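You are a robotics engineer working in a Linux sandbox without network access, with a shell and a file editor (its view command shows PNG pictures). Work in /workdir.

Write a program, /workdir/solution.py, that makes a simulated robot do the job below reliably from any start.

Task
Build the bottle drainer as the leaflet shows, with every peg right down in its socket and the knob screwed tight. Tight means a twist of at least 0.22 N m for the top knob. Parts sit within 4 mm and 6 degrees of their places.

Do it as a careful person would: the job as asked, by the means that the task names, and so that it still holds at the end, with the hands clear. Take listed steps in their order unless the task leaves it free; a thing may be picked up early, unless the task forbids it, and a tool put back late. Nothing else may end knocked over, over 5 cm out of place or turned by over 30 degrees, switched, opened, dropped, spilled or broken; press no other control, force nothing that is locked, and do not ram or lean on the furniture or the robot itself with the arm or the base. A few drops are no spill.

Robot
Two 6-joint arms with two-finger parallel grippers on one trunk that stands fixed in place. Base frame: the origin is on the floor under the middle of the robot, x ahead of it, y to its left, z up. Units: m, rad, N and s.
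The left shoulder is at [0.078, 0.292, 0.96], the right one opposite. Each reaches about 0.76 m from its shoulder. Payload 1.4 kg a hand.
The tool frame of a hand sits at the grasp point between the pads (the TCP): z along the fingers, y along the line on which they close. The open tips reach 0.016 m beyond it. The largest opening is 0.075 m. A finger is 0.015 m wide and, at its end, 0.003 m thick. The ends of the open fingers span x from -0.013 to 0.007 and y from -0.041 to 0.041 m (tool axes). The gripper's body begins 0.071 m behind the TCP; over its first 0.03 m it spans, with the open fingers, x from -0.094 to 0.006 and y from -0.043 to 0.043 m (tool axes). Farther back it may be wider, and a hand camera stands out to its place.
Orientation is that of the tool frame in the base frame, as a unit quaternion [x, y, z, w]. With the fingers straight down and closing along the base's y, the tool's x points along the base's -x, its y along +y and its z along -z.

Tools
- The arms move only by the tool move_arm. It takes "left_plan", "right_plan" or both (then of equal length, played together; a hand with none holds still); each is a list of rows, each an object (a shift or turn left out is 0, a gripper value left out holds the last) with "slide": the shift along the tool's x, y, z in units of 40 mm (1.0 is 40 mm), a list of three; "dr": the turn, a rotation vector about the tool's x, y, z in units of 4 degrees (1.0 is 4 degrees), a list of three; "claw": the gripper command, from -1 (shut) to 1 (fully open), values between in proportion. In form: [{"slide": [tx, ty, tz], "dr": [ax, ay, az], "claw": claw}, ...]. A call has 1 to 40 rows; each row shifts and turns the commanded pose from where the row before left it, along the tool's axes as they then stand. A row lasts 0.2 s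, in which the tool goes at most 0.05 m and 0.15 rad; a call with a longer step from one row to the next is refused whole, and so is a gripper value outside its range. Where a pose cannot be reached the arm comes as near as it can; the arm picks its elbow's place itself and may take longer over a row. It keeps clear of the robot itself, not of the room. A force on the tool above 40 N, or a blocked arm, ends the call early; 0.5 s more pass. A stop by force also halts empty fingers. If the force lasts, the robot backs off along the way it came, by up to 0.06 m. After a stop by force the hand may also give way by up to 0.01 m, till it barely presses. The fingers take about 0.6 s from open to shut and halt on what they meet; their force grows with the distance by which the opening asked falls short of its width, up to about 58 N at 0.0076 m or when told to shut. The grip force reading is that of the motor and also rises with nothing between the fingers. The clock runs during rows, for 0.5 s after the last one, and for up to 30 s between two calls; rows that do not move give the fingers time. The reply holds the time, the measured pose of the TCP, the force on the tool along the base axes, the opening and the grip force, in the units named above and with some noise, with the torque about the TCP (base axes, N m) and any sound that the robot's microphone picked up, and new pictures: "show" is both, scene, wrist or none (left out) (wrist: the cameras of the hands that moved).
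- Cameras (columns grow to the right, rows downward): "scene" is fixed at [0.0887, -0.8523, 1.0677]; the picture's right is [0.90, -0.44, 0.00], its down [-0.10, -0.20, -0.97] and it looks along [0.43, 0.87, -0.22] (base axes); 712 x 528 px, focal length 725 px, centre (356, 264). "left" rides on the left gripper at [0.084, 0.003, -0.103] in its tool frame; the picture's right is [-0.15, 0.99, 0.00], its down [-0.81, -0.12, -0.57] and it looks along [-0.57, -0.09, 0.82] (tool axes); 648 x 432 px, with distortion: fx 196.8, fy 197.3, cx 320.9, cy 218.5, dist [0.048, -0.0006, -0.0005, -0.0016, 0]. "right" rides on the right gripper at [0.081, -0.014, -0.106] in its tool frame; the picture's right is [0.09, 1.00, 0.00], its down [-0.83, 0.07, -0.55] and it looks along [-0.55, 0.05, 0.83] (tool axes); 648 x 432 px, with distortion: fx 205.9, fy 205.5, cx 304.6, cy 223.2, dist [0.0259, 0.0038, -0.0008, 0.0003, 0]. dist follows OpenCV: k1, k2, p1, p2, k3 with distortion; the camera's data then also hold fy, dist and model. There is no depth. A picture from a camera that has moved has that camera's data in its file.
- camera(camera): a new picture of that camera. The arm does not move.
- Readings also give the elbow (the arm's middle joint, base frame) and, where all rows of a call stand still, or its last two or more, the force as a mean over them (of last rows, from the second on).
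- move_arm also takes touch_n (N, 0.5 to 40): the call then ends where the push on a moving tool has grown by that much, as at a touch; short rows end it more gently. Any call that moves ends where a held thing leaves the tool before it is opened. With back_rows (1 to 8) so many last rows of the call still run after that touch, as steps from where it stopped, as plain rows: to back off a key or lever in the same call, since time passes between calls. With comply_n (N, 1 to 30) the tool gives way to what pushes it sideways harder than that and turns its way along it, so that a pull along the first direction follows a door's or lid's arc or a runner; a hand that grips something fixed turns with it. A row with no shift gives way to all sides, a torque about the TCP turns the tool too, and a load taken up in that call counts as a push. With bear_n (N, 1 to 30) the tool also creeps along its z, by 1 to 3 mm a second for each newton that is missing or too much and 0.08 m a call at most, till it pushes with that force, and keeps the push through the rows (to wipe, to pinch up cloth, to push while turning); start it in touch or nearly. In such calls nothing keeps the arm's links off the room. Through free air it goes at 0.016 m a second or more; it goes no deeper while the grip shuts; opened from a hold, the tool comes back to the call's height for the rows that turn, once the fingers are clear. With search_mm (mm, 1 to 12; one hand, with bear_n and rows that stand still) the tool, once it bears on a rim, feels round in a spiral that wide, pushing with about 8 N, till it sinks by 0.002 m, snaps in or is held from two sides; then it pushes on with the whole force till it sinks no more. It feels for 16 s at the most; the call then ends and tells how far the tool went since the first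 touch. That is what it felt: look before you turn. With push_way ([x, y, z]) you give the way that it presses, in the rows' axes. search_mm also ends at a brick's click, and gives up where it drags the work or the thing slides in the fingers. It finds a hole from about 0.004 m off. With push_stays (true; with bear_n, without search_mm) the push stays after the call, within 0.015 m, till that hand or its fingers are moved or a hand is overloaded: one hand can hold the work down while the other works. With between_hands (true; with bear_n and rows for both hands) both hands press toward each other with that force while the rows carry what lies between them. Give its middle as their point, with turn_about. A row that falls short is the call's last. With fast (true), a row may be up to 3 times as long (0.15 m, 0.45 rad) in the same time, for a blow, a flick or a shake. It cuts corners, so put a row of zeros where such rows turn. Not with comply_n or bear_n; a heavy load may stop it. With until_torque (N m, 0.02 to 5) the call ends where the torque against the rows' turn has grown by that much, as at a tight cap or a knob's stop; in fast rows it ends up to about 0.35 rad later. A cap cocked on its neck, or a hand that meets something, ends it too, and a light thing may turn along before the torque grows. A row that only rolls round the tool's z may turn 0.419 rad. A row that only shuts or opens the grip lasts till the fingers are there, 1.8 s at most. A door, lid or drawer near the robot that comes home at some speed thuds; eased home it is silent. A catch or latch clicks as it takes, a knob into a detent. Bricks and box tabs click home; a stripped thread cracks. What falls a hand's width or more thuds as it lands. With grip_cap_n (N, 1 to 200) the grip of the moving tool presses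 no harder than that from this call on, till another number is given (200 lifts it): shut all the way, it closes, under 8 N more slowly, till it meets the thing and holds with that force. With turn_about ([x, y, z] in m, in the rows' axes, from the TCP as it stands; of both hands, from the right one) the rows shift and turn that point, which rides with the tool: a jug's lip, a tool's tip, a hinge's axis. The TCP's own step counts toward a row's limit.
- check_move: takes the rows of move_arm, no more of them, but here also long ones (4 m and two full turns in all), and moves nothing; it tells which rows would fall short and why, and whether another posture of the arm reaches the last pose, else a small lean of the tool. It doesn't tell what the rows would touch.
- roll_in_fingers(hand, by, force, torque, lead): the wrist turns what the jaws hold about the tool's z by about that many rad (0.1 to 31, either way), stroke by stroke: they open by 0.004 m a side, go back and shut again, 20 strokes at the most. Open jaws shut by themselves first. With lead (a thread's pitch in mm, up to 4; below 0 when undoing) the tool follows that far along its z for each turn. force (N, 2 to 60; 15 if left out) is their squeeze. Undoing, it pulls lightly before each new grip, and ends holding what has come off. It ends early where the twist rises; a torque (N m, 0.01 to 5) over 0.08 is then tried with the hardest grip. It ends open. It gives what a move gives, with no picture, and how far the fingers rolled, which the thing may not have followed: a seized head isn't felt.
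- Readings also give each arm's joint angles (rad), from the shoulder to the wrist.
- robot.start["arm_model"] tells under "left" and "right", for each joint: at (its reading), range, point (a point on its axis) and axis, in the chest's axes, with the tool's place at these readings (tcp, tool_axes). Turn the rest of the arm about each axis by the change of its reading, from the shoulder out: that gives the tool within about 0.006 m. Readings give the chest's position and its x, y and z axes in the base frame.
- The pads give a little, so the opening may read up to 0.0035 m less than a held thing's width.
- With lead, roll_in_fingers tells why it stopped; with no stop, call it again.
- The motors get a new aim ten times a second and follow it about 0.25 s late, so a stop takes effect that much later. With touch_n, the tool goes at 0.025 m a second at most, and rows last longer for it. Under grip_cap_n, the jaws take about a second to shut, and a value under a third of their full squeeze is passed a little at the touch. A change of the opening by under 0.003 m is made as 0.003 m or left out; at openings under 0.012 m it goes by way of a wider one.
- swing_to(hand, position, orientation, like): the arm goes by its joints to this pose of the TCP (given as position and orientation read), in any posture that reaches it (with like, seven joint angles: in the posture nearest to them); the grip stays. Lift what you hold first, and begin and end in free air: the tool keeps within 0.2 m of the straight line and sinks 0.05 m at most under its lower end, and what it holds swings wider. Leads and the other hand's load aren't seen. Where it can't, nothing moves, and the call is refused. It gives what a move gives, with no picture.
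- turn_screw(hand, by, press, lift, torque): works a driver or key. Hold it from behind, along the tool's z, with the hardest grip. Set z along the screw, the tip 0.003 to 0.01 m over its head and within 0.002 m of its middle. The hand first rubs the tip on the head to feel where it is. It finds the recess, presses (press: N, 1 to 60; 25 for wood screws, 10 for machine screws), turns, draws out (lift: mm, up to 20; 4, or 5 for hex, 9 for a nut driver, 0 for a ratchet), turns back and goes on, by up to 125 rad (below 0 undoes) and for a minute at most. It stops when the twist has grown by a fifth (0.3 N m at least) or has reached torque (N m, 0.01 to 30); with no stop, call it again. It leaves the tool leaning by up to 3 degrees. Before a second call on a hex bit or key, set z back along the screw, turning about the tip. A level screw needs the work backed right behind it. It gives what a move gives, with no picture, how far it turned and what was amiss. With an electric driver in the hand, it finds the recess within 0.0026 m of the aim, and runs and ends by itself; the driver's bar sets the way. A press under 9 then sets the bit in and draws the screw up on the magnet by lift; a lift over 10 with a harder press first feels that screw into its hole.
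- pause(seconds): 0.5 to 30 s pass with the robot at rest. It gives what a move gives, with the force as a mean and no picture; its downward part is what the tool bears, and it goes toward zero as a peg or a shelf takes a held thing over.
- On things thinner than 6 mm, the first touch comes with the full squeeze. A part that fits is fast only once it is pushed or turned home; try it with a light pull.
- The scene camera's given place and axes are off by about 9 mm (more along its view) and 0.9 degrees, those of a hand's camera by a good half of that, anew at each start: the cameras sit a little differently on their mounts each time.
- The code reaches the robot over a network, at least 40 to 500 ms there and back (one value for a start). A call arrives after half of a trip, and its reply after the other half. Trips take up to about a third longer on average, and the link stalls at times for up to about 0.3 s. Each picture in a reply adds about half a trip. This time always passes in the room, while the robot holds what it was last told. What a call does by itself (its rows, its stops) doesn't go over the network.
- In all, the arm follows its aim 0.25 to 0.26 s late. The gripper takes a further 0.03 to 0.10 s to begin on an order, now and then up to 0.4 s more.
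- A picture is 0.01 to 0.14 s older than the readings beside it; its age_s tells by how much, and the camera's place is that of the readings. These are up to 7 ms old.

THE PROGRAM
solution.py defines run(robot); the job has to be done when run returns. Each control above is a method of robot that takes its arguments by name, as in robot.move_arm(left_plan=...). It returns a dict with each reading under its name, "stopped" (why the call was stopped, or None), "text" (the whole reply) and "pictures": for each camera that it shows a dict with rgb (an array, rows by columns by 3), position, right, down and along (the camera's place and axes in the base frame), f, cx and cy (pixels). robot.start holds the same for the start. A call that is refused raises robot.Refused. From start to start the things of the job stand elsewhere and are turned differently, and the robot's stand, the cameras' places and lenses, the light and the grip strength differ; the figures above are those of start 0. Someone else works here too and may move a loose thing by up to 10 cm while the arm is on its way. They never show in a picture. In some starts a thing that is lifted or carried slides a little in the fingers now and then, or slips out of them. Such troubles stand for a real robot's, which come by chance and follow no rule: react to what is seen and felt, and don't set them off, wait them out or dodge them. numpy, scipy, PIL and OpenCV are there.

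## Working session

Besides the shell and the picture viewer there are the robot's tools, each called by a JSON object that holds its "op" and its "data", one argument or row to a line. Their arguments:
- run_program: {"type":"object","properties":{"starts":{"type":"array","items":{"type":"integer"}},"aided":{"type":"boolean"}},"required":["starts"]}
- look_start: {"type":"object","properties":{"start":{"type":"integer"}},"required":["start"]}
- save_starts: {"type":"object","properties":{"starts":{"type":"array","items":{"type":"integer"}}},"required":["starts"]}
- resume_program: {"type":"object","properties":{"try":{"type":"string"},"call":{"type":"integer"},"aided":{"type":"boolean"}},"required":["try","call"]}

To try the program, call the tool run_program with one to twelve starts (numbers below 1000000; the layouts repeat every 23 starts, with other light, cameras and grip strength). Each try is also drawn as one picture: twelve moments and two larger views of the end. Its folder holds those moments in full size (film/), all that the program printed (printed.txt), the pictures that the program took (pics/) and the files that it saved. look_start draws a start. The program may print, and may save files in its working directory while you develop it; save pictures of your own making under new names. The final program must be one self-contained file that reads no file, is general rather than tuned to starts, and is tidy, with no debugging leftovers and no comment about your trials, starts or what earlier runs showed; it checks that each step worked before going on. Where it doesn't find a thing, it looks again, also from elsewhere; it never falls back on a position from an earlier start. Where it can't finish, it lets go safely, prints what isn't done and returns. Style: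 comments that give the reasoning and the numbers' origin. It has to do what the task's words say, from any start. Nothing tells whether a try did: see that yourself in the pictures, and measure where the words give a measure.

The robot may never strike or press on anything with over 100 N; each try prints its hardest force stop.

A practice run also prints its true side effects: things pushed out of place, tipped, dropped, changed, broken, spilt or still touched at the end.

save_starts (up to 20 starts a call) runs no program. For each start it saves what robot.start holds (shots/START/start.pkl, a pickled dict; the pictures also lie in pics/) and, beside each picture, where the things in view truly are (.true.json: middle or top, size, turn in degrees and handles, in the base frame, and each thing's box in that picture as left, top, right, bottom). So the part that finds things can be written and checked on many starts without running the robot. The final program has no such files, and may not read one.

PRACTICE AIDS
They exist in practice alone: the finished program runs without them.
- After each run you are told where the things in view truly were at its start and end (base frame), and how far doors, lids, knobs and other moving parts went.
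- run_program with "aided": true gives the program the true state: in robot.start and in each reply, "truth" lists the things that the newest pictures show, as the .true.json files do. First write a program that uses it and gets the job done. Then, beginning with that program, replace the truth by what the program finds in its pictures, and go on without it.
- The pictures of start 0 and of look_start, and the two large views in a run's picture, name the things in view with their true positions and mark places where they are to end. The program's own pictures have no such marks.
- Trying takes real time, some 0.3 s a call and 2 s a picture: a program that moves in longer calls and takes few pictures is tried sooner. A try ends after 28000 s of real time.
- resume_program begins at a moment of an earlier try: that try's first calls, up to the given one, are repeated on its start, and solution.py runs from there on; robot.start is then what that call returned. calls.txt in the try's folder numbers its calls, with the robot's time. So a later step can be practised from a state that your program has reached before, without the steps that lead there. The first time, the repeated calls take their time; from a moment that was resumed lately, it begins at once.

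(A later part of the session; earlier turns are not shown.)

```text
9 dish left 0.20 0.00 dz 4.1 ds -0.005 [ 0.2  0.3 -0.2] [ 1. -1. -0.] dis 0.81 gre 0.47 spa 0.54 rac 0.74 []
10 dish left 0.38 0.00 dz 3.3 ds -0.004 [ 0.8  0.7 -0.4] [-1.  1.  4.] dis 0.72 gre 0.51 red 0.66 spa 0.56 rac 0.13 rac 0.81 []
11 dish left 0.15 0.00 dz 3.3 ds -0.003 [ 0.8  0.3 -0.6] [-1.  3. -2.] dis 0.75 gre 0.53 red 0.66 spa 0.52 rac 0.72 []
12 post left 0.07 0.00 dz 2.7 ds -0.002 [ 0.5 -1.2  0.2] [ 2. -0.  1.] dis 0.70 gre 0.66 spa 0.71 []
13 dish left 0.12 0.00 dz 2.9 ds -0.002 [ 0.   1.7 -1.2] [-2. -1. -3.] dis 0.79 gre 0.54 red 0.60 spa 0.64 rac 0.85 []
14 rack left 0.20 0.00 dz 2.8 ds -0.002 [-0.3  0.2 -0.5] [-1. -1.  3.] dis 0.79 red 0.69 kno 0.04 rac 0.26 rac 0.96 []
15 dish left 0.17 0.00 dz 2.5 ds -0.001 [0.  0.9 0.6] [-1.  2. -1.] dis 0.78 gre 0.60 red 0.67 spa 0.48 rac 0.77 []
16 dish left 0.17 0.00 dz 2.4 ds -0.001 [-0.4 -0.6 -0.2] [ 2. -1.  1.] dis 0.78 gre 0.55 red 0.72 spa 0.58 rac 0.76 []
17 dish left 0.22 0.00 dz 2.6 ds -0.001 [-0.2 -0.1 -1. ] [-0. -2.  3.] dis 0.81 gre 0.61 red 0.60 spa 0.75 rac 0.83 []
18 dish back left 0.20 0.00 dz 2.6 ds -0.001 [-0.1  0.  -0. ] [-1. -1. -1.] dis 0.81 gre 0.64 red 0.61 spa 0.76 rac 0.87 []
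19 dish back left 0.21 0.00 dz 2.6 ds -0.001 [ 0.3 -0.2  0.2] [-1.  0.  1.] dis 0.81 gre 0.62 red 0.62 spa 0.74 rac 0.88 []
20 dish left 0.39 0.00 dz 2.6 ds -0.001 [-0.2 -0.1  0. ] [-1. -1.  1.] dis 0.75 gre 0.54 red 0.63 spa 0.69 rac 0.21 rac 0.77 []
21 red hub left 0.09 0.00 dz 2.6 ds -0.001 [ 0.8 -1.3 -0.3] [2. 1. 2.] red 0.71 []
22 red hub left 0.09 0.00 dz 2.5 ds -0.001 [-0.3  0.6  0.3] [-2. -1.  2.] red 0.75 []
23 dish left 0.55 0.00 dz 2.4 ds -0.001 [ 0.8  0.3 -0.3] [-1.  5.  6.] dis 0.78 gre 0.61 red 0.54 spa 0.69 kno 0.11 rac 0.33 rac 0.78 []
24 dish left 0.37 0.00 dz 2.2 ds -0.001 [ 0.1  0.3 -0.1] [-1.  1.  1.] dis 0.66 gre 0.56 red 0.49 spa 0.54 rac 0.37 rac 0.75 []
25 dish left 0.47 0.00 dz 2.0 ds -0.000 [ 0.6 -1.1 -0.3] [5. 3. 2.] dis 0.76 gre 0.52 red 0.59 spa 0.61 rac 0.41 rac 0.74 []
26 dish left 0.49 0.00 dz 2.0 ds -0.000 [-0.6 -0.8  0.2] [ 5. -3. -0.] dis 0.70 gre 0.48 red 0.43 spa 0.51 rac 0.43 rac 0.74 []
27 dish left 0.51 0.00 dz 2.0 ds -0.000 [-0.5  0.4  0. ] [-1. -1.  0.] dis 0.72 gre 0.76 red 0.57 rac 0.38 rac 0.77 []
28 post left 0.20 0.00 dz 2.1 ds 0.000 [-2.4  0.3 -1.7] [-4. -6. -0.] dis 0.68 gre 0.58 spa 0.68 rac 0.75 []
29 post back left 0.18 0.00 dz 2.2 ds -0.000 [-0.2 -1.5  0.6] [4. 1. 1.] dis 0.71 gre 0.54 spa 0.68 rac 0.77 []
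30 post back left 0.17 0.00 dz 2.1 ds -0.000 [1.5 0.1 0.9] [1. 3. 0.] dis 0.66 gre 0.59 spa 0.69 rac 0.75 []
31 dish right 0.42 0.00 dz 2.0 ds -0.000 [ 9.8  0.1 -0.5] [10. 25.  2.] dis 0.77 gre 0.62 red 0.47 spa 0.39 kno 0.84 rac 0.40 []
32 rack right 0.22 0.00 dz 0.7 ds 0.000 [-2.1 -0.2  2. ] [-1. -1.  8.] dis 0.78 gre 0.62 spa 0.75 rac 0.81 []
33 post right 0.28 0.00 dz 0.9 ds 0.000 [ 1.2  2.  -0.1] [-3.  6.  3.] dis 0.77 red 0.56 kno 0.74 rac 0.35 []
34 post right 0.28 0.00 dz 1.0 ds 0.000 [ 1.8 -2.1  1. ] [  3.   6. -10.] dis 0.71 red 0.54 kno 0.06 rac 0.42 []
35 dish right 0.35 0.00 dz 3.3 ds 0.000 [-5.9  2.4  0.1] [  2. -13.  11.] dis 0.53 gre 0.14 spa 0.37 rac 0.66 rac 0.63 []
36 dish right 0.44 0.00 dz 2.9 ds 0.000 [ 2.  -1.4  0.4] [ 4.  7. -7.] dis 0.53 gre 0.64 red 0.60 spa 0.73 rac 0.79 rac 0.77 []
37 dish right 0.42 0.00 dz 2.6 ds 0.000 [ 1.2 -1.6  0.2] [ 3.  6. -5.] dis 0.54 gre 0.55 red 0.54 rac 0.45 rac 0.82 []
38 dish back right 0.44 0.00 dz 2.5 ds 0.000 [ 0.4  1.1 -0.7] [-3.  2. -1.] dis 0.53 gre 0.59 red 0.54 rac 0.44 rac 0.81 []
39 dish back right 0.41 0.00 dz 2.5 ds 0.000 [-0.4 -0.6  0.3] [ 2. -1.  2.] dis 0.55 gre 0.61 red 0.53 rac 0.44 rac 0.84 []
40 dish right 0.40 0.00 dz 2.5 ds 0.000 [-0.2 -0.3  0.2] [ 1. -0. -0.] dis 0.58 gre 0.53 red 0.54 rac 0.38 rac 0.86 []
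41 dish right 0.36 0.00 dz 2.5 ds 0.000 [ 0.1 -0.1  0.1] [-0.  1. -1.] dis 0.56 gre 0.53 red 0.53 rac 0.39 rac 0.85 []
42 dish right 0.21 0.00 dz 2.3 ds 0.000 [ 0.2  1.  -0.6] [-3.  2. -1.] dis 0.56 gre 0.55 red 0.58 spa 0.54 rac 0.81 []
43 dish right 0.18 0.00 dz 2.3 ds 0.000 [-0.3  0.3  0.1] [-1. -3. -0.] dis 0.70 gre 0.52 spa 0.52 rac 0.74 []
44 green hub right 0.08 0.00 dz 2.3 ds 0.000 [ 0.  0. -0.] [ 0.  0. -0.] rac 0.22 []
45 green hub right 0.04 0.00 dz 2.3 ds 0.000 [0. 0. 0.] [-0.  0.  0.]  []
46 dish right 0.04 0.00 dz 2.3 ds 0.000 [ 0.  0. -0.] [-0.  0. -0.]  []
47 dish right 0.04 0.00 dz 2.3 ds 0.000 [-0.  0.  0.] [-0. -0.  0.]  []
48 dish right 0.04 0.00 dz 2.3 ds 0.000 [-0.  0.  0.] [0. 0. 0.]  []
49 dish back right 0.04 0.00 dz 2.3 ds 0.000 [ 0. -0.  0.] [-0. -0. -0.]  []
50 dish back right 0.04 0.00 dz 2.3 ds 0.000 [ 0.  0. -0.] [ 0. -0. -0.]  []
51 dish right 0.04 0.00 dz 2.3 ds 0.000 [-0.  0. -0.] [-0. -0. -0.]  []
52 dish right 0.04 0.00 dz 2.3 ds 0.000 [ 0.  0. -0.] [ 0.  0. -0.]  []
53 rack right 0.04 0.00 dz 2.3 ds 0.000 [0. 0. 0.] [ 0. -0. -0.]  []
54 dish right 0.04 0.00 dz 2.3 ds 0.000 [-0. -0. -0.] [ 0.  0. -0.]  []
55 wooden spacer right 0.08 0.00 dz 2.3 ds 0.000 [0. 0. 0.] [-0.  0.  0.] rac 0.17 []
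56 wooden spacer right 0.04 0.00 dz 2.3 ds 0.000 [0. 0. 0.] [-0.  0.  0.]  []
57 dish right 0.04 0.00 dz 2.3 ds 0.000 [-0.  0. -0.] [-0. -0.  0.]  []
58 dish right 0.04 0.00 dz 2.3 ds 0.000 [-0.  0.  0.] [ 0.  0. -0.]  []
59 dish right 0.04 0.00 dz 2.3 ds 0.000 [0. 0. 0.] [-0. -0. -0.]  []
60 dish back right 0.04 0.00 dz 2.3 ds 0.000 [ 0. -0.  0.] [ 0. -0.  0.]  []
61 dish back right 0.04 0.00 dz 2.3 ds 0.000 [0. 0. 0.] [ 0. -0. -0.]  []
dish [0.549 0.005] [-7.179 -2.233] 3.8556240532114145
green hub [ 0.63  -0.209] [-8.43  -3.312] -0.12677556509817478
red hub [0.642 0.179] [-6.086 -3.098] -0.3317646462855919
spacer [ 0.714 -0.319] [-9.454 -4.872] 14.252498837421996
knob [0.462 0.361]
rack1 [0.465 0.238] [ 5.768 -8.05 ] -15.537769413612251
rack-1 [ 0.455 -0.227] [-8.923 -1.888] -1.1355787988112702
```

```bash
cd /workdir && ls -la . src dev runs && wc -l src/* dev/*.py && cat src/10_geom.py src/20_shape.py src/30_parts.py
```

```text
.:
total 44
drwxr-xr-x  9 agent agent 4096 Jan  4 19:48 .
drwxr-xr-x 22 root  root  4096 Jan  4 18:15 ..
drwxr-xr-x  2 agent agent 4096 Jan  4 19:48 dev
drwxr-xr-x  2 agent agent 4096 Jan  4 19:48 old
drwxr-xr-x  2 agent agent 4096 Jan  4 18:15 pics
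drwxr-xr-x 15 agent agent 4096 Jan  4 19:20 runs
drwxr-xr-x 42 agent agent 4096 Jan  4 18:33 shots
-rw-r--r--  1 agent agent 6165 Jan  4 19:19 solution.py
drwxr-xr-x  2 agent agent 4096 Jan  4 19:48 src
drwxr-xr-x  3 agent agent 4096 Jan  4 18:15 start0

dev:
total 6796
drwxr-xr-x 2 agent agent    4096 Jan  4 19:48 .
drwxr-xr-x 9 agent agent    4096 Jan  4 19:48 ..
-rw-r--r-- 1 agent agent     885 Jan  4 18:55 P.pkl
-rw-r--r-- 1 agent agent  507105 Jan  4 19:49 a.jpg
-rw-r--r-- 1 agent agent    2065 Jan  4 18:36 base0.py
-rw-r--r-- 1 agent agent    2931 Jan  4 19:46 c1.py
-rw-r--r-- 1 agent agent  164010 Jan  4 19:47 col.pkl
-rw-r--r-- 1 agent agent     891 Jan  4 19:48 dbg.py
-rw-r--r-- 1 agent agent    1344 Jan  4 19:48 e1.py
-rw-r--r-- 1 agent agent    3782 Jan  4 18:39 kin.py
-rw-r--r-- 1 agent agent    1833 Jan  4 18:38 kinfit.py
-rw-r--r-- 1 agent agent    1039 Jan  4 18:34 lay.py
-rw-r--r-- 1 agent agent    1611 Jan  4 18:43 ld.py
-rw-r--r-- 1 agent agent 1599374 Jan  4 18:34 leaf.png
-rw-r--r-- 1 agent agent    1333 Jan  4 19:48 lib.py
-rw-r--r-- 1 agent agent  514136 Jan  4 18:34 m0.jpg
-rw-r--r-- 1 agent agent  498274 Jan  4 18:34 m1.jpg
-rw-r--r-- 1 agent agent  533069 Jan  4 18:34 m2.jpg
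-rw-r--r-- 1 agent agent  511184 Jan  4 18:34 m3.jpg
-rw-r--r-- 1 agent agent    5278 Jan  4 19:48 models0.py
-rw-r--r-- 1 agent agent    1721 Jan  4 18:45 plan0.py
-rw-r--r-- 1 agent agent  998951 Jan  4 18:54 poses.pkl
-rw-r--r-- 1 agent agent  838685 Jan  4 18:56 poses2.pkl
-rw-r--r-- 1 agent agent  645424 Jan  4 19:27 poses3.pkl
-rw-r--r-- 1 agent agent    1562 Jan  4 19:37 r1.py
-rw-r--r-- 1 agent agent    1190 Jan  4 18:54 shp.py
-rw-r--r-- 1 agent agent     866 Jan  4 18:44 t1.py
-rw-r--r-- 1 agent agent    1341 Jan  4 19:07 t10.py
-rw-r--r-- 1 agent agent    1726 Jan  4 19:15 t11.py
-rw-r--r-- 1 agent agent     647 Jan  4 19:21 t12.py
-rw-r--r-- 1 agent agent    1708 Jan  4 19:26 t13.py
-rw-r--r-- 1 agent agent    2438 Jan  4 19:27 t14.py
-rw-r--r-- 1 agent agent    3067 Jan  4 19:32 t15.py
-rw-r--r-- 1 agent agent     558 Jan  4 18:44 t2.py
-rw-r--r-- 1 agent agent    1363 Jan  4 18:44 t3.py
-rw-r--r-- 1 agent agent    1036 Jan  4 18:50 t4.py
-rw-r--r-- 1 agent agent    2611 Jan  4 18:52 t5.py
-rw-r--r-- 1 agent agent     707 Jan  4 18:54 t6.py
-rw-r--r-- 1 agent agent     491 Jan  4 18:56 t7.py
-rw-r--r-- 1 agent agent    2181 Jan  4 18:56 t8.py
-rw-r--r-- 1 agent agent    2832 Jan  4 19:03 t9.py

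runs:
total 60
drwxr-xr-x 15 agent agent 4096 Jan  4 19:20 .
drwxr-xr-x  9 agent agent 4096 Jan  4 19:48 ..
drwxr-xr-x  3 agent agent 4096 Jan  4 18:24 002_start1
drwxr-xr-x  4 agent agent 4096 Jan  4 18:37 004_start1
drwxr-xr-x  4 agent agent 4096 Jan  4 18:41 005_start10
drwxr-xr-x  4 agent agent 4096 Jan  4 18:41 005_start5
drwxr-xr-x  4 agent agent 4096 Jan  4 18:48 006_start11
drwxr-xr-x  4 agent agent 4096 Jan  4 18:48 006_start2
drwxr-xr-x  4 agent agent 4096 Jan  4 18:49 006_start3
drwxr-xr-x  4 agent agent 4096 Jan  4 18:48 006_start4
drwxr-xr-x  4 agent agent 4096 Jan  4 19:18 007_start1
drwxr-xr-x  4 agent agent 4096 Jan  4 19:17 007_start2
drwxr-xr-x  4 agent agent 4096 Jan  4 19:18 007_start3
drwxr-xr-x  4 agent agent 4096 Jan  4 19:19 008_start4
drwxr-xr-x  4 agent agent 4096 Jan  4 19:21 009_start2

src:
total 68
drwxr-xr-x 2 agent agent  4096 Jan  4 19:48 .
drwxr-xr-x 9 agent agent  4096 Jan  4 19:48 ..
-rw-r--r-- 1 agent agent  2106 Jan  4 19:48 10_geom.py
-rw-r--r-- 1 agent agent  6417 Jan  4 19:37 20_shape.py
-rw-r--r-- 1 agent agent  6034 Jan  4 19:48 30_parts.py
-rw-r--r-- 1 agent agent 10614 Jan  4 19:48 40_view.py
-rw-r--r-- 1 agent agent  5372 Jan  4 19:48 50_kin.py
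-rw-r--r-- 1 agent agent  6920 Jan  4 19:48 55_bodies.py
-rw-r--r-- 1 agent agent  8564 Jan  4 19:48 60_scene.py
   97 src/10_geom.py
  137 src/20_shape.py
  152 src/30_parts.py
  207 src/40_view.py
  131 src/50_kin.py
  181 src/55_bodies.py
  166 src/60_scene.py
   41 dev/base0.py
   43 dev/c1.py
   17 dev/dbg.py
   22 dev/e1.py
   75 dev/kin.py
   33 dev/kinfit.py
   16 dev/lay.py
   31 dev/ld.py
   28 dev/lib.py
   88 dev/models0.py
   30 dev/plan0.py
   26 dev/r1.py
   22 dev/shp.py
   12 dev/t1.py
   21 dev/t10.py
   28 dev/t11.py
   15 dev/t12.py
   22 dev/t13.py
   41 dev/t14.py
   41 dev/t15.py
    7 dev/t2.py
   24 dev/t3.py
   17 dev/t4.py
   35 dev/t5.py
   13 dev/t6.py
    8 dev/t7.py
   36 dev/t8.py
   44 dev/t9.py
 1907 total
import functools
import itertools

import cv2
import numpy as np
from scipy.linalg import block_diag
from scipy.spatial import ConvexHull
from scipy.spatial.transform import Rotation

MM = 0.001
DEG = np.pi / 180
EX, EY, EZ = np.eye(3)


# ---------------------------------------------------------------- geometry

def norm(v):
    return np.linalg.norm(v, axis=-1)


def unit(v):
    v = np.asarray(v, float)
    return v / np.maximum(norm(v), 1e-12)[..., None]


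def rot(v):
    """Rotation matrix of a rotation vector."""
    return cv2.Rodrigues(np.array(v, float))[0]


def rotvec(R):
    """Rotation vector of a rotation matrix (OpenCV's own rounds tiny turns to zero)."""
    v = np.array([R[2, 1] - R[1, 2], R[0, 2] - R[2, 0], R[1, 0] - R[0, 1]]) / 2
    sine, cosine = norm(v), (np.trace(R[:3, :3]) - 1) / 2
    if cosine < -0.99:
        return cv2.Rodrigues(np.array(R[:3, :3]))[0].ravel()
    return v if sine < 1e-9 else v * np.arctan2(sine, cosine) / sine


def swing(a, b):
    """The smallest rotation that takes direction a to direction b."""
    return rot(unit(np.cross(a, b)) * angle(a, b))


def pose(R=np.eye(3), p=(0, 0, 0)):
    T = np.eye(4)
    T[:3, :3], T[:3, 3] = R, p
    return T


def shift(p):
    return pose(p=p)


def turn(v):
    return pose(rot(v))


def nudge(v):
    """Pose from a shift and a rotation vector."""
    return pose(rot(v[3:6]), v[:3])


def zoom(s):
    return np.diag([s, s, s, 1.0])


inv = np.linalg.inv


def apply(T, X):
    return np.asarray(X) @ T[:3, :3].T + T[:3, 3]


def skew(v):
    return np.array([[0, -v[2], v[1]], [v[2], 0, -v[0]], [-v[1], v[0], 0]])


def adjoint(T):
    """Takes a twist (shift, then turn) in the axes of T to one about the base's origin."""
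    A = np.zeros((6, 6))
    A[:3, :3] = A[3:, 3:] = T[:3, :3]
    A[:3, 3:] = skew(T[:3, 3]) @ T[:3, :3]
    return A


def rigid(T):
    """The pose without its scale."""
    return T @ zoom(1 / norm(T[:3, 0]))


def angle(a, b):
    return np.arctan2(norm(np.cross(a, b)), (a * b).sum(-1))


def wrap(value, period):
    return (value + period / 2) % period - period / 2


# ---------------------------------------------------------------- shapes

DARK = 1    # tag for the edges of a black body: only its outline shows, dark against light


def beads(a, b, r, least=0.0):
    """A row of overlapping balls from a to b."""
    n = 1 + int(np.ceil(norm(b - a) / max(1.3 * r, least)))
    return np.c_[np.linspace(a, b, n), np.full(n, r)]


class Shape:
    """A rigid body: convex solids (they hide and collide) and points along the edges it shows."""

    PLANES = 14     # a twelve-sided prism with its two ends

    def __init__(self, spacing=2.5 * MM):
        self.spacing = spacing
        self.planes = np.zeros((0, self.PLANES, 4))
        self.bounds = np.zeros((0, 4))      # a ball round each solid
        self.creases = np.zeros((0, 13))    # point, tangent, two face normals, tag
        self.flanks = np.zeros((0, 10))     # centre, axis, radius, slope, side, tag
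        self.balls = np.zeros((0, 4))       # what stands for the body while it is moved about

    def solid(self, corners):
        corners = np.asarray(corners, float)
        faces = ConvexHull(corners).equations
        faces = faces[[i for i, f in enumerate(faces) if not np.any(norm(faces[:i] - f) < 1e-6)]]
        self.planes = np.concatenate([self.planes, np.resize(faces, (1, self.PLANES, 4))])
        middle = corners.mean(0)
        self.bounds = np.vstack([self.bounds, [*middle, norm(corners - middle).max()]])

    def rod(self, r, z0, z1, T=np.eye(4), sides=12, r1=None):
        ring = self.ring(sides)
        self.solid(apply(T, np.vstack([r * ring + z0 * EZ, (r1 or r) * ring + z1 * EZ])))

    def box(self, low, high, T=np.eye(4)):
        self.solid(apply(T, list(itertools.product(*zip(low, high)))))

    def beads(self, a, b, r, least=0.0):
        self.balls = np.vstack([self.balls, beads(a, b, r, least)])

    @staticmethod
    def ring(n, phase=0.0):
        a = 2 * np.pi * (np.arange(n) + phase) / n
        return np.c_[np.cos(a), np.sin(a), np.zeros(n)]

    def steps(self, length):
        n = max(1, int(round(length / self.spacing)))
        return (np.arange(n)[:, None] + 0.5) / n

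    def add(self, T, X, t, n1, n2, tag):
        vectors = [np.broadcast_to(v, X.shape) @ T[:3, :3].T for v in (t, n1, n2)]
        rows = np.hstack([apply(T, X), *vectors, np.full((len(X), 1), tag)])
        self.creases = np.vstack([self.creases, rows])

    def line(self, a, b, n1, n2, T=np.eye(4), tag=0):
        a, b = np.asarray(a, float), np.asarray(b, float)
        self.add(T, a + self.steps(norm(b - a)) * (b - a), unit(b - a), n1, n2, tag)

    def lathe(self, profile, T=np.eye(4), sides=0, tag=0):
        """Edges of a turned (or many-sided) body; the (r, z) profile has the body on its left."""
        profile = np.asarray(profile, float)
        along = np.diff(profile, axis=0)
        normals = unit(np.c_[along[:, 1], -along[:, 0]])
        corner, face = self.ring(sides or 1), self.ring(sides or 1, 0.5)

        def lift(rz, radial):
            return rz[0] * radial + rz[1] * EZ

        for p, n1, n2 in zip(profile[1:], normals, normals[1:]):
            for k in range(sides):
                self.line(lift(p, corner[k - 1]), lift(p, corner[k]),
                          lift(n1, face[k - 1]), lift(n2, face[k - 1]), T, tag)
            if not sides:
                u = self.ring(min(150, max(12, len(self.steps(2 * np.pi * p[0])))))
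                self.add(T, lift(p, u), np.cross(EZ, u), lift(n1, u), lift(n2, u), tag)
        for a, b, n in zip(profile, profile[1:], normals):
            if n[0] < 0.3:
                continue
            for k in range(sides):
                self.line(lift(a, corner[k]), lift(b, corner[k]),
                          lift(n, face[k - 1]), lift(n, face[k]), T, tag)
            if not sides:
                rows = [[*apply(T, z * EZ), *T[:3, 2], r, n[1] / n[0], side, tag]
                        for side in (-1, 1) for r, z in a + self.steps(norm(b - a)) * (b - a)]
                self.flanks = np.vstack([self.flanks, rows])

    def torus(self, radius, z, r):
        u = self.ring(120)
        for side in (-1, 1):
            rows = np.c_[radius * u + z * EZ, np.cross(EZ, u), np.tile([r, 0, side, 0], (len(u), 1))]
            self.flanks = np.vstack([self.flanks, rows])

    def edges(self, eye):
        """Points, tangents, outward directions, tags, and which of them face an eye at this place."""
        X, t, n1, n2 = (self.creases[:, i:i + 3] for i in (0, 3, 6, 9))
        to_eye = unit(eye - X)
        back, front = np.sort([(n1 * to_eye).sum(1), (n2 * to_eye).sum(1)], axis=0)
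        facing = (front > 0.08) & ((self.creases[:, 12] != DARK) | (back < 0.03))
        c, axis = self.flanks[:, :3], self.flanks[:, 3:6]
        r, slope, side = (self.flanks[:, i:i + 1] for i in (6, 7, 8))
        height = ((eye - c) * axis).sum(1, keepdims=True)
        radial = eye - c - height * axis
        cosine = (r - slope * height) / np.maximum(norm(radial), 1e-9)[:, None]
        sine = np.sqrt(np.maximum(1 - cosine ** 2, 0))
        u = unit(cosine * radial + side * sine * np.cross(axis, radial))
        return (np.vstack([X, c + r * u]), np.vstack([t, unit(axis - slope * u)]),
                np.vstack([n1 + n2, u]), np.r_[self.creases[:, 12], self.flanks[:, 9]],
                np.r_[facing, np.abs(cosine[:, 0]) < 0.97])

    def placed(self, T, grow=0.0):
        """Planes and bounding balls of the solids at pose T (which may hold a scale)."""
        s = norm(T[:3, 0])
        planes = self.planes @ inv(T) * s - [0, 0, 0, grow]
        return planes, np.c_[apply(T, self.bounds[:, :3]), self.bounds[:, 3] * s + 2 * max(grow, 0)]


def merge(solids):
    solids = list(solids) or [Shape().placed(np.eye(4))]
    return np.concatenate([s[0] for s in solids]), np.concatenate([s[1] for s in solids])


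def hidden(X, solids):
    """Which points have a solid between them and the origin."""
    planes, bounds = solids
    near = np.clip(X @ bounds[:, :3].T / (X * X).sum(1)[:, None], 0, 1)
    i, k = np.nonzero(norm(near[..., None] * X[:, None] - bounds[:, :3]) < bounds[:, 3])
    rate = np.einsum('npj,nj->np', planes[k, :, :3], X[i]) + 1e-12
    cross = -planes[k, :, 3] / rate
    enter = np.where(rate < 0, cross, 0).max(1, initial=0)
    leave = np.where(rate > 0, cross, 1).min(1, initial=1)
    out = np.zeros(len(X), bool)
    out[i[enter < leave]] = True
    return out
# ---------------------------------------------------------------- the drainer's parts
# Sizes are those of a set at scale 1, measured in close-up pictures; all parts of a set share one
# scale, which the cameras find. Each part's origin is the middle of its foot, with z up.

STACK = 55 * MM         # height of a hub, and of the spacer
BOSS = 30 * MM          # top of the dish's boss, on which the stack rests
POST = 203 * MM         # tip of the post's threaded stud
HEX_TOP = 184 * MM      # where the post's taper ends and its full hexagon begins
RIM = 113.4 * MM        # radius of the dish's blue rim
PEG = 115 * MM
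SOCKET = 30 * MM        # depth of a hub's socket
RACK_TOP = 28 * MM
HEX = turn(30 * DEG * EZ)       # the hexagons have their flats on the x axis


def mm(*values):
    return np.array(values, float) * MM


def mouth(azimuth):
    """Pose of a socket's mouth on its hub; the sockets lean outward by 35 degrees."""
    return turn(azimuth * EZ) @ pose(rot(35 * DEG * EY), mm(41.45, 0, 33.4))


# The green sockets stand on the hexagon's flats, the red ones on its corners.
MOUTHS = {name: [mouth((first + 60 * k) * DEG) for k in range(6)]
          for name, first in (('green hub', 0), ('red hub', 30))}
RACK_HOLES = [shift(mm(x, y, 5)) for x in (-25, 25) for y in (-45, 0, 45)]


def dish_shape(keyed):
    """Until it is known which way the post's hexagon faces, the post counts as round."""
    s = Shape()
    s.lathe(mm((0, 0), (98.1, 0), (98.1, 2)))
    s.torus(RIM, 30.9 * MM, 2.76 * MM)
    s.lathe(mm((21.4, 14.8), (21.4, 15.8), (19.8, 30), (0, 30)))
    r = 9.22 if keyed else 8.8
    s.lathe(mm((r, 32), (r, 184), (4.4, 193.6)), HEX, sides=6 if keyed else 0)
    s.lathe(mm((3.65, 194.6), (3.65, 202.7), (0, 202.7)))
    s.rod(*mm(97, 0, 14), r1=104 * MM)
    s.rod(*mm(20, 0, 30))
    s.rod(*mm(r, 0, 184), HEX, sides=6 if keyed else 12)
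    s.rod(*mm(3.65, 184, 202.7))
    ring = s.ring(14)
    for a, b in zip(ring, np.roll(ring, 1, 0)):
        s.solid([r * u + z * EZ for u in (a, b) for r, z in mm((100, 14), (104, 14), (114, 28), (117, 28))])
    return s


def hub_shape(mouths):
    s = Shape()
    s.lathe(mm((32.7, 0), (32.7, 0.4), (0, 0.4)))
    s.lathe(mm((16.15, 2), (16.15, 54.9), (9.55, 54.9), (9.55, 0)), HEX, sides=6)
    s.rod(*mm(32.7, 0, 1))
    s.rod(*mm(16.15, 0, 54.9), HEX, sides=6)
    s.beads(mm(0, 0, 10), mm(0, 0, 45), 17 * MM)
    for T in mouths:
        s.lathe(mm((10.17, -36), (10.17, 0), (7.9, 0), (6.8, -2)), T)
        s.rod(*mm(10.17, -38, 0), T)
        s.beads(*apply(T, mm((0, 0, -32), (0, 0, -5))), 12 * MM)
    return s


def spacer_shape():
    s = Shape()
    s.lathe(mm((9.5, 0), (16, 0), (16, 54.8), (9.5, 54.8), (9.5, 0)))
    s.rod(*mm(16, 0, 54.8))
    s.beads(mm(0, 0, 10), mm(0, 0, 45), 18 * MM)
    return s


def knob_shape():
    s = Shape(1.5 * MM)
    s.lathe(mm((0, 0), (12.6, 0), (12.6, 14)), tag=DARK)
    s.lathe(mm((12.6, 14), (17, 15.4), (17, 29.4), (12, 32.5)), tag=DARK)
    s.rod(*mm(12.6, 0, 15))
    s.rod(*mm(17, 15.4, 29.4))
    s.beads(mm(0, 0, 12), mm(0, 0, 22), 18 * MM)
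    return s


def peg_shape():
    s = Shape(3 * MM)
    s.lathe(mm((0, 0), (5.15, 0), (6.5, 2.25)))
    s.lathe(mm((6.5, 2.25), (6.5, 112.75)))
    s.lathe(mm((6.5, 112.75), (5.15, 115), (0, 115)))
    s.rod(*mm(6.5, 1, 114))
    s.beads(mm(0, 0, 4), mm(0, 0, 111), 7.5 * MM)
    return s


def rack_shape():
    s = Shape(4 * MM)
    corners = mm((45, 65, 0), (-45, 65, 0), (-45, -65, 0), (45, -65, 0))
    faces, up = (EY, -EX, -EY, EX), RACK_TOP * EZ
    for k, (a, b) in enumerate(zip(corners, np.roll(corners, -1, 0))):
        s.line(a, b, faces[k], -EZ)
        s.line(a + up, b + up, faces[k], EZ)
        s.line(a, a + up, faces[k], faces[k - 1])
    s.box(corners[2], corners[0] + up)
    return s


SHAPES = {'dish': dish_shape(keyed=False), 'rack': rack_shape(),
          **{name: hub_shape(mouths) for name, mouths in MOUTHS.items()},
          'spacer': spacer_shape(), 'knob': knob_shape(), 'peg': peg_shape()}
KEYED_DISH = dish_shape(keyed=True)


# ---------------------------------------------------------------- the hand
# In the tool's axes, from the gripper's description and its outline in the hand cameras.

OPEN = 0.075


def finger_outline(gap):
    """The edges of both fingers that stand out against the room."""
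    s = Shape(1.5 * MM)
    for side in (-1, 1):
        def at(x, thickness, z):
            return mm(x, side * thickness, z) + side * gap / 2 * EY
        s.line(at(6.43, 2.29, 14.95), at(6.43, 7.16, -12.25), EX, side * EY, tag=DARK)
        s.line(at(6.43, 7.16, -12.25), at(6.43, 19.54, -42), EX, side * EY, tag=DARK)
        s.line(at(6.43, 0.5, 14.95), at(6.43, 1.8, 14.95), EX, EZ, tag=DARK)
        s.line(at(4.43, 0, 14.95), at(-7.02, 0, 14.95), -side * EY, 0.1 * EZ, tag=DARK)
        s.line(at(-7.02, 0, 14.95), at(-36.45, 0, -27), -side * EY, -0.1 * EX, tag=DARK)
    return s


@functools.lru_cache(None)
def hand_shape(gap_mm):
    """The hand's solids, which block its camera's view, and beads that fill it."""
    s, half = Shape(), gap_mm / 2
    z, thickness, back = (15, -12, -27, -42, -52, -64), (2.3, 7.2, 13.4, 19.5, 23, 23), (-7, -26, -36.5, -58, -94, -94)
    for side in (-1, 1):
        for k in range(4):
            s.solid([mm(x, side * (half + u), z[i]) for i in (k, k + 1)
                     for x in (6.4, back[i]) for u in (0, thickness[i])])
        for level in (13, 8, 2, -5, -13, -23, -34, -46, -58):
            r = max(2, np.interp(-level, np.negative(z), thickness) / 2 + 0.5)
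            rear = np.interp(-level, np.negative(z), back)
            y = side * (half + r - 0.7)
            s.beads(mm(6.4 - 0.7 * r, y, level), mm(rear + 0.7 * r, y, level), r * MM, 6 * MM)
    width = max(48, half + 24)
    s.box(mm(-94, -width, -80), mm(6.4, width, -52))
    s.box(mm(-80, -36, -200), mm(-8, 36, -80))
    for x in (-10, -33, -56, -79):
        s.beads(mm(x, -36, -76), mm(x, 36, -76), 19 * MM)
    s.beads(mm(-44, 0, -105), mm(-44, 0, -166), 35 * MM)
    return s
```

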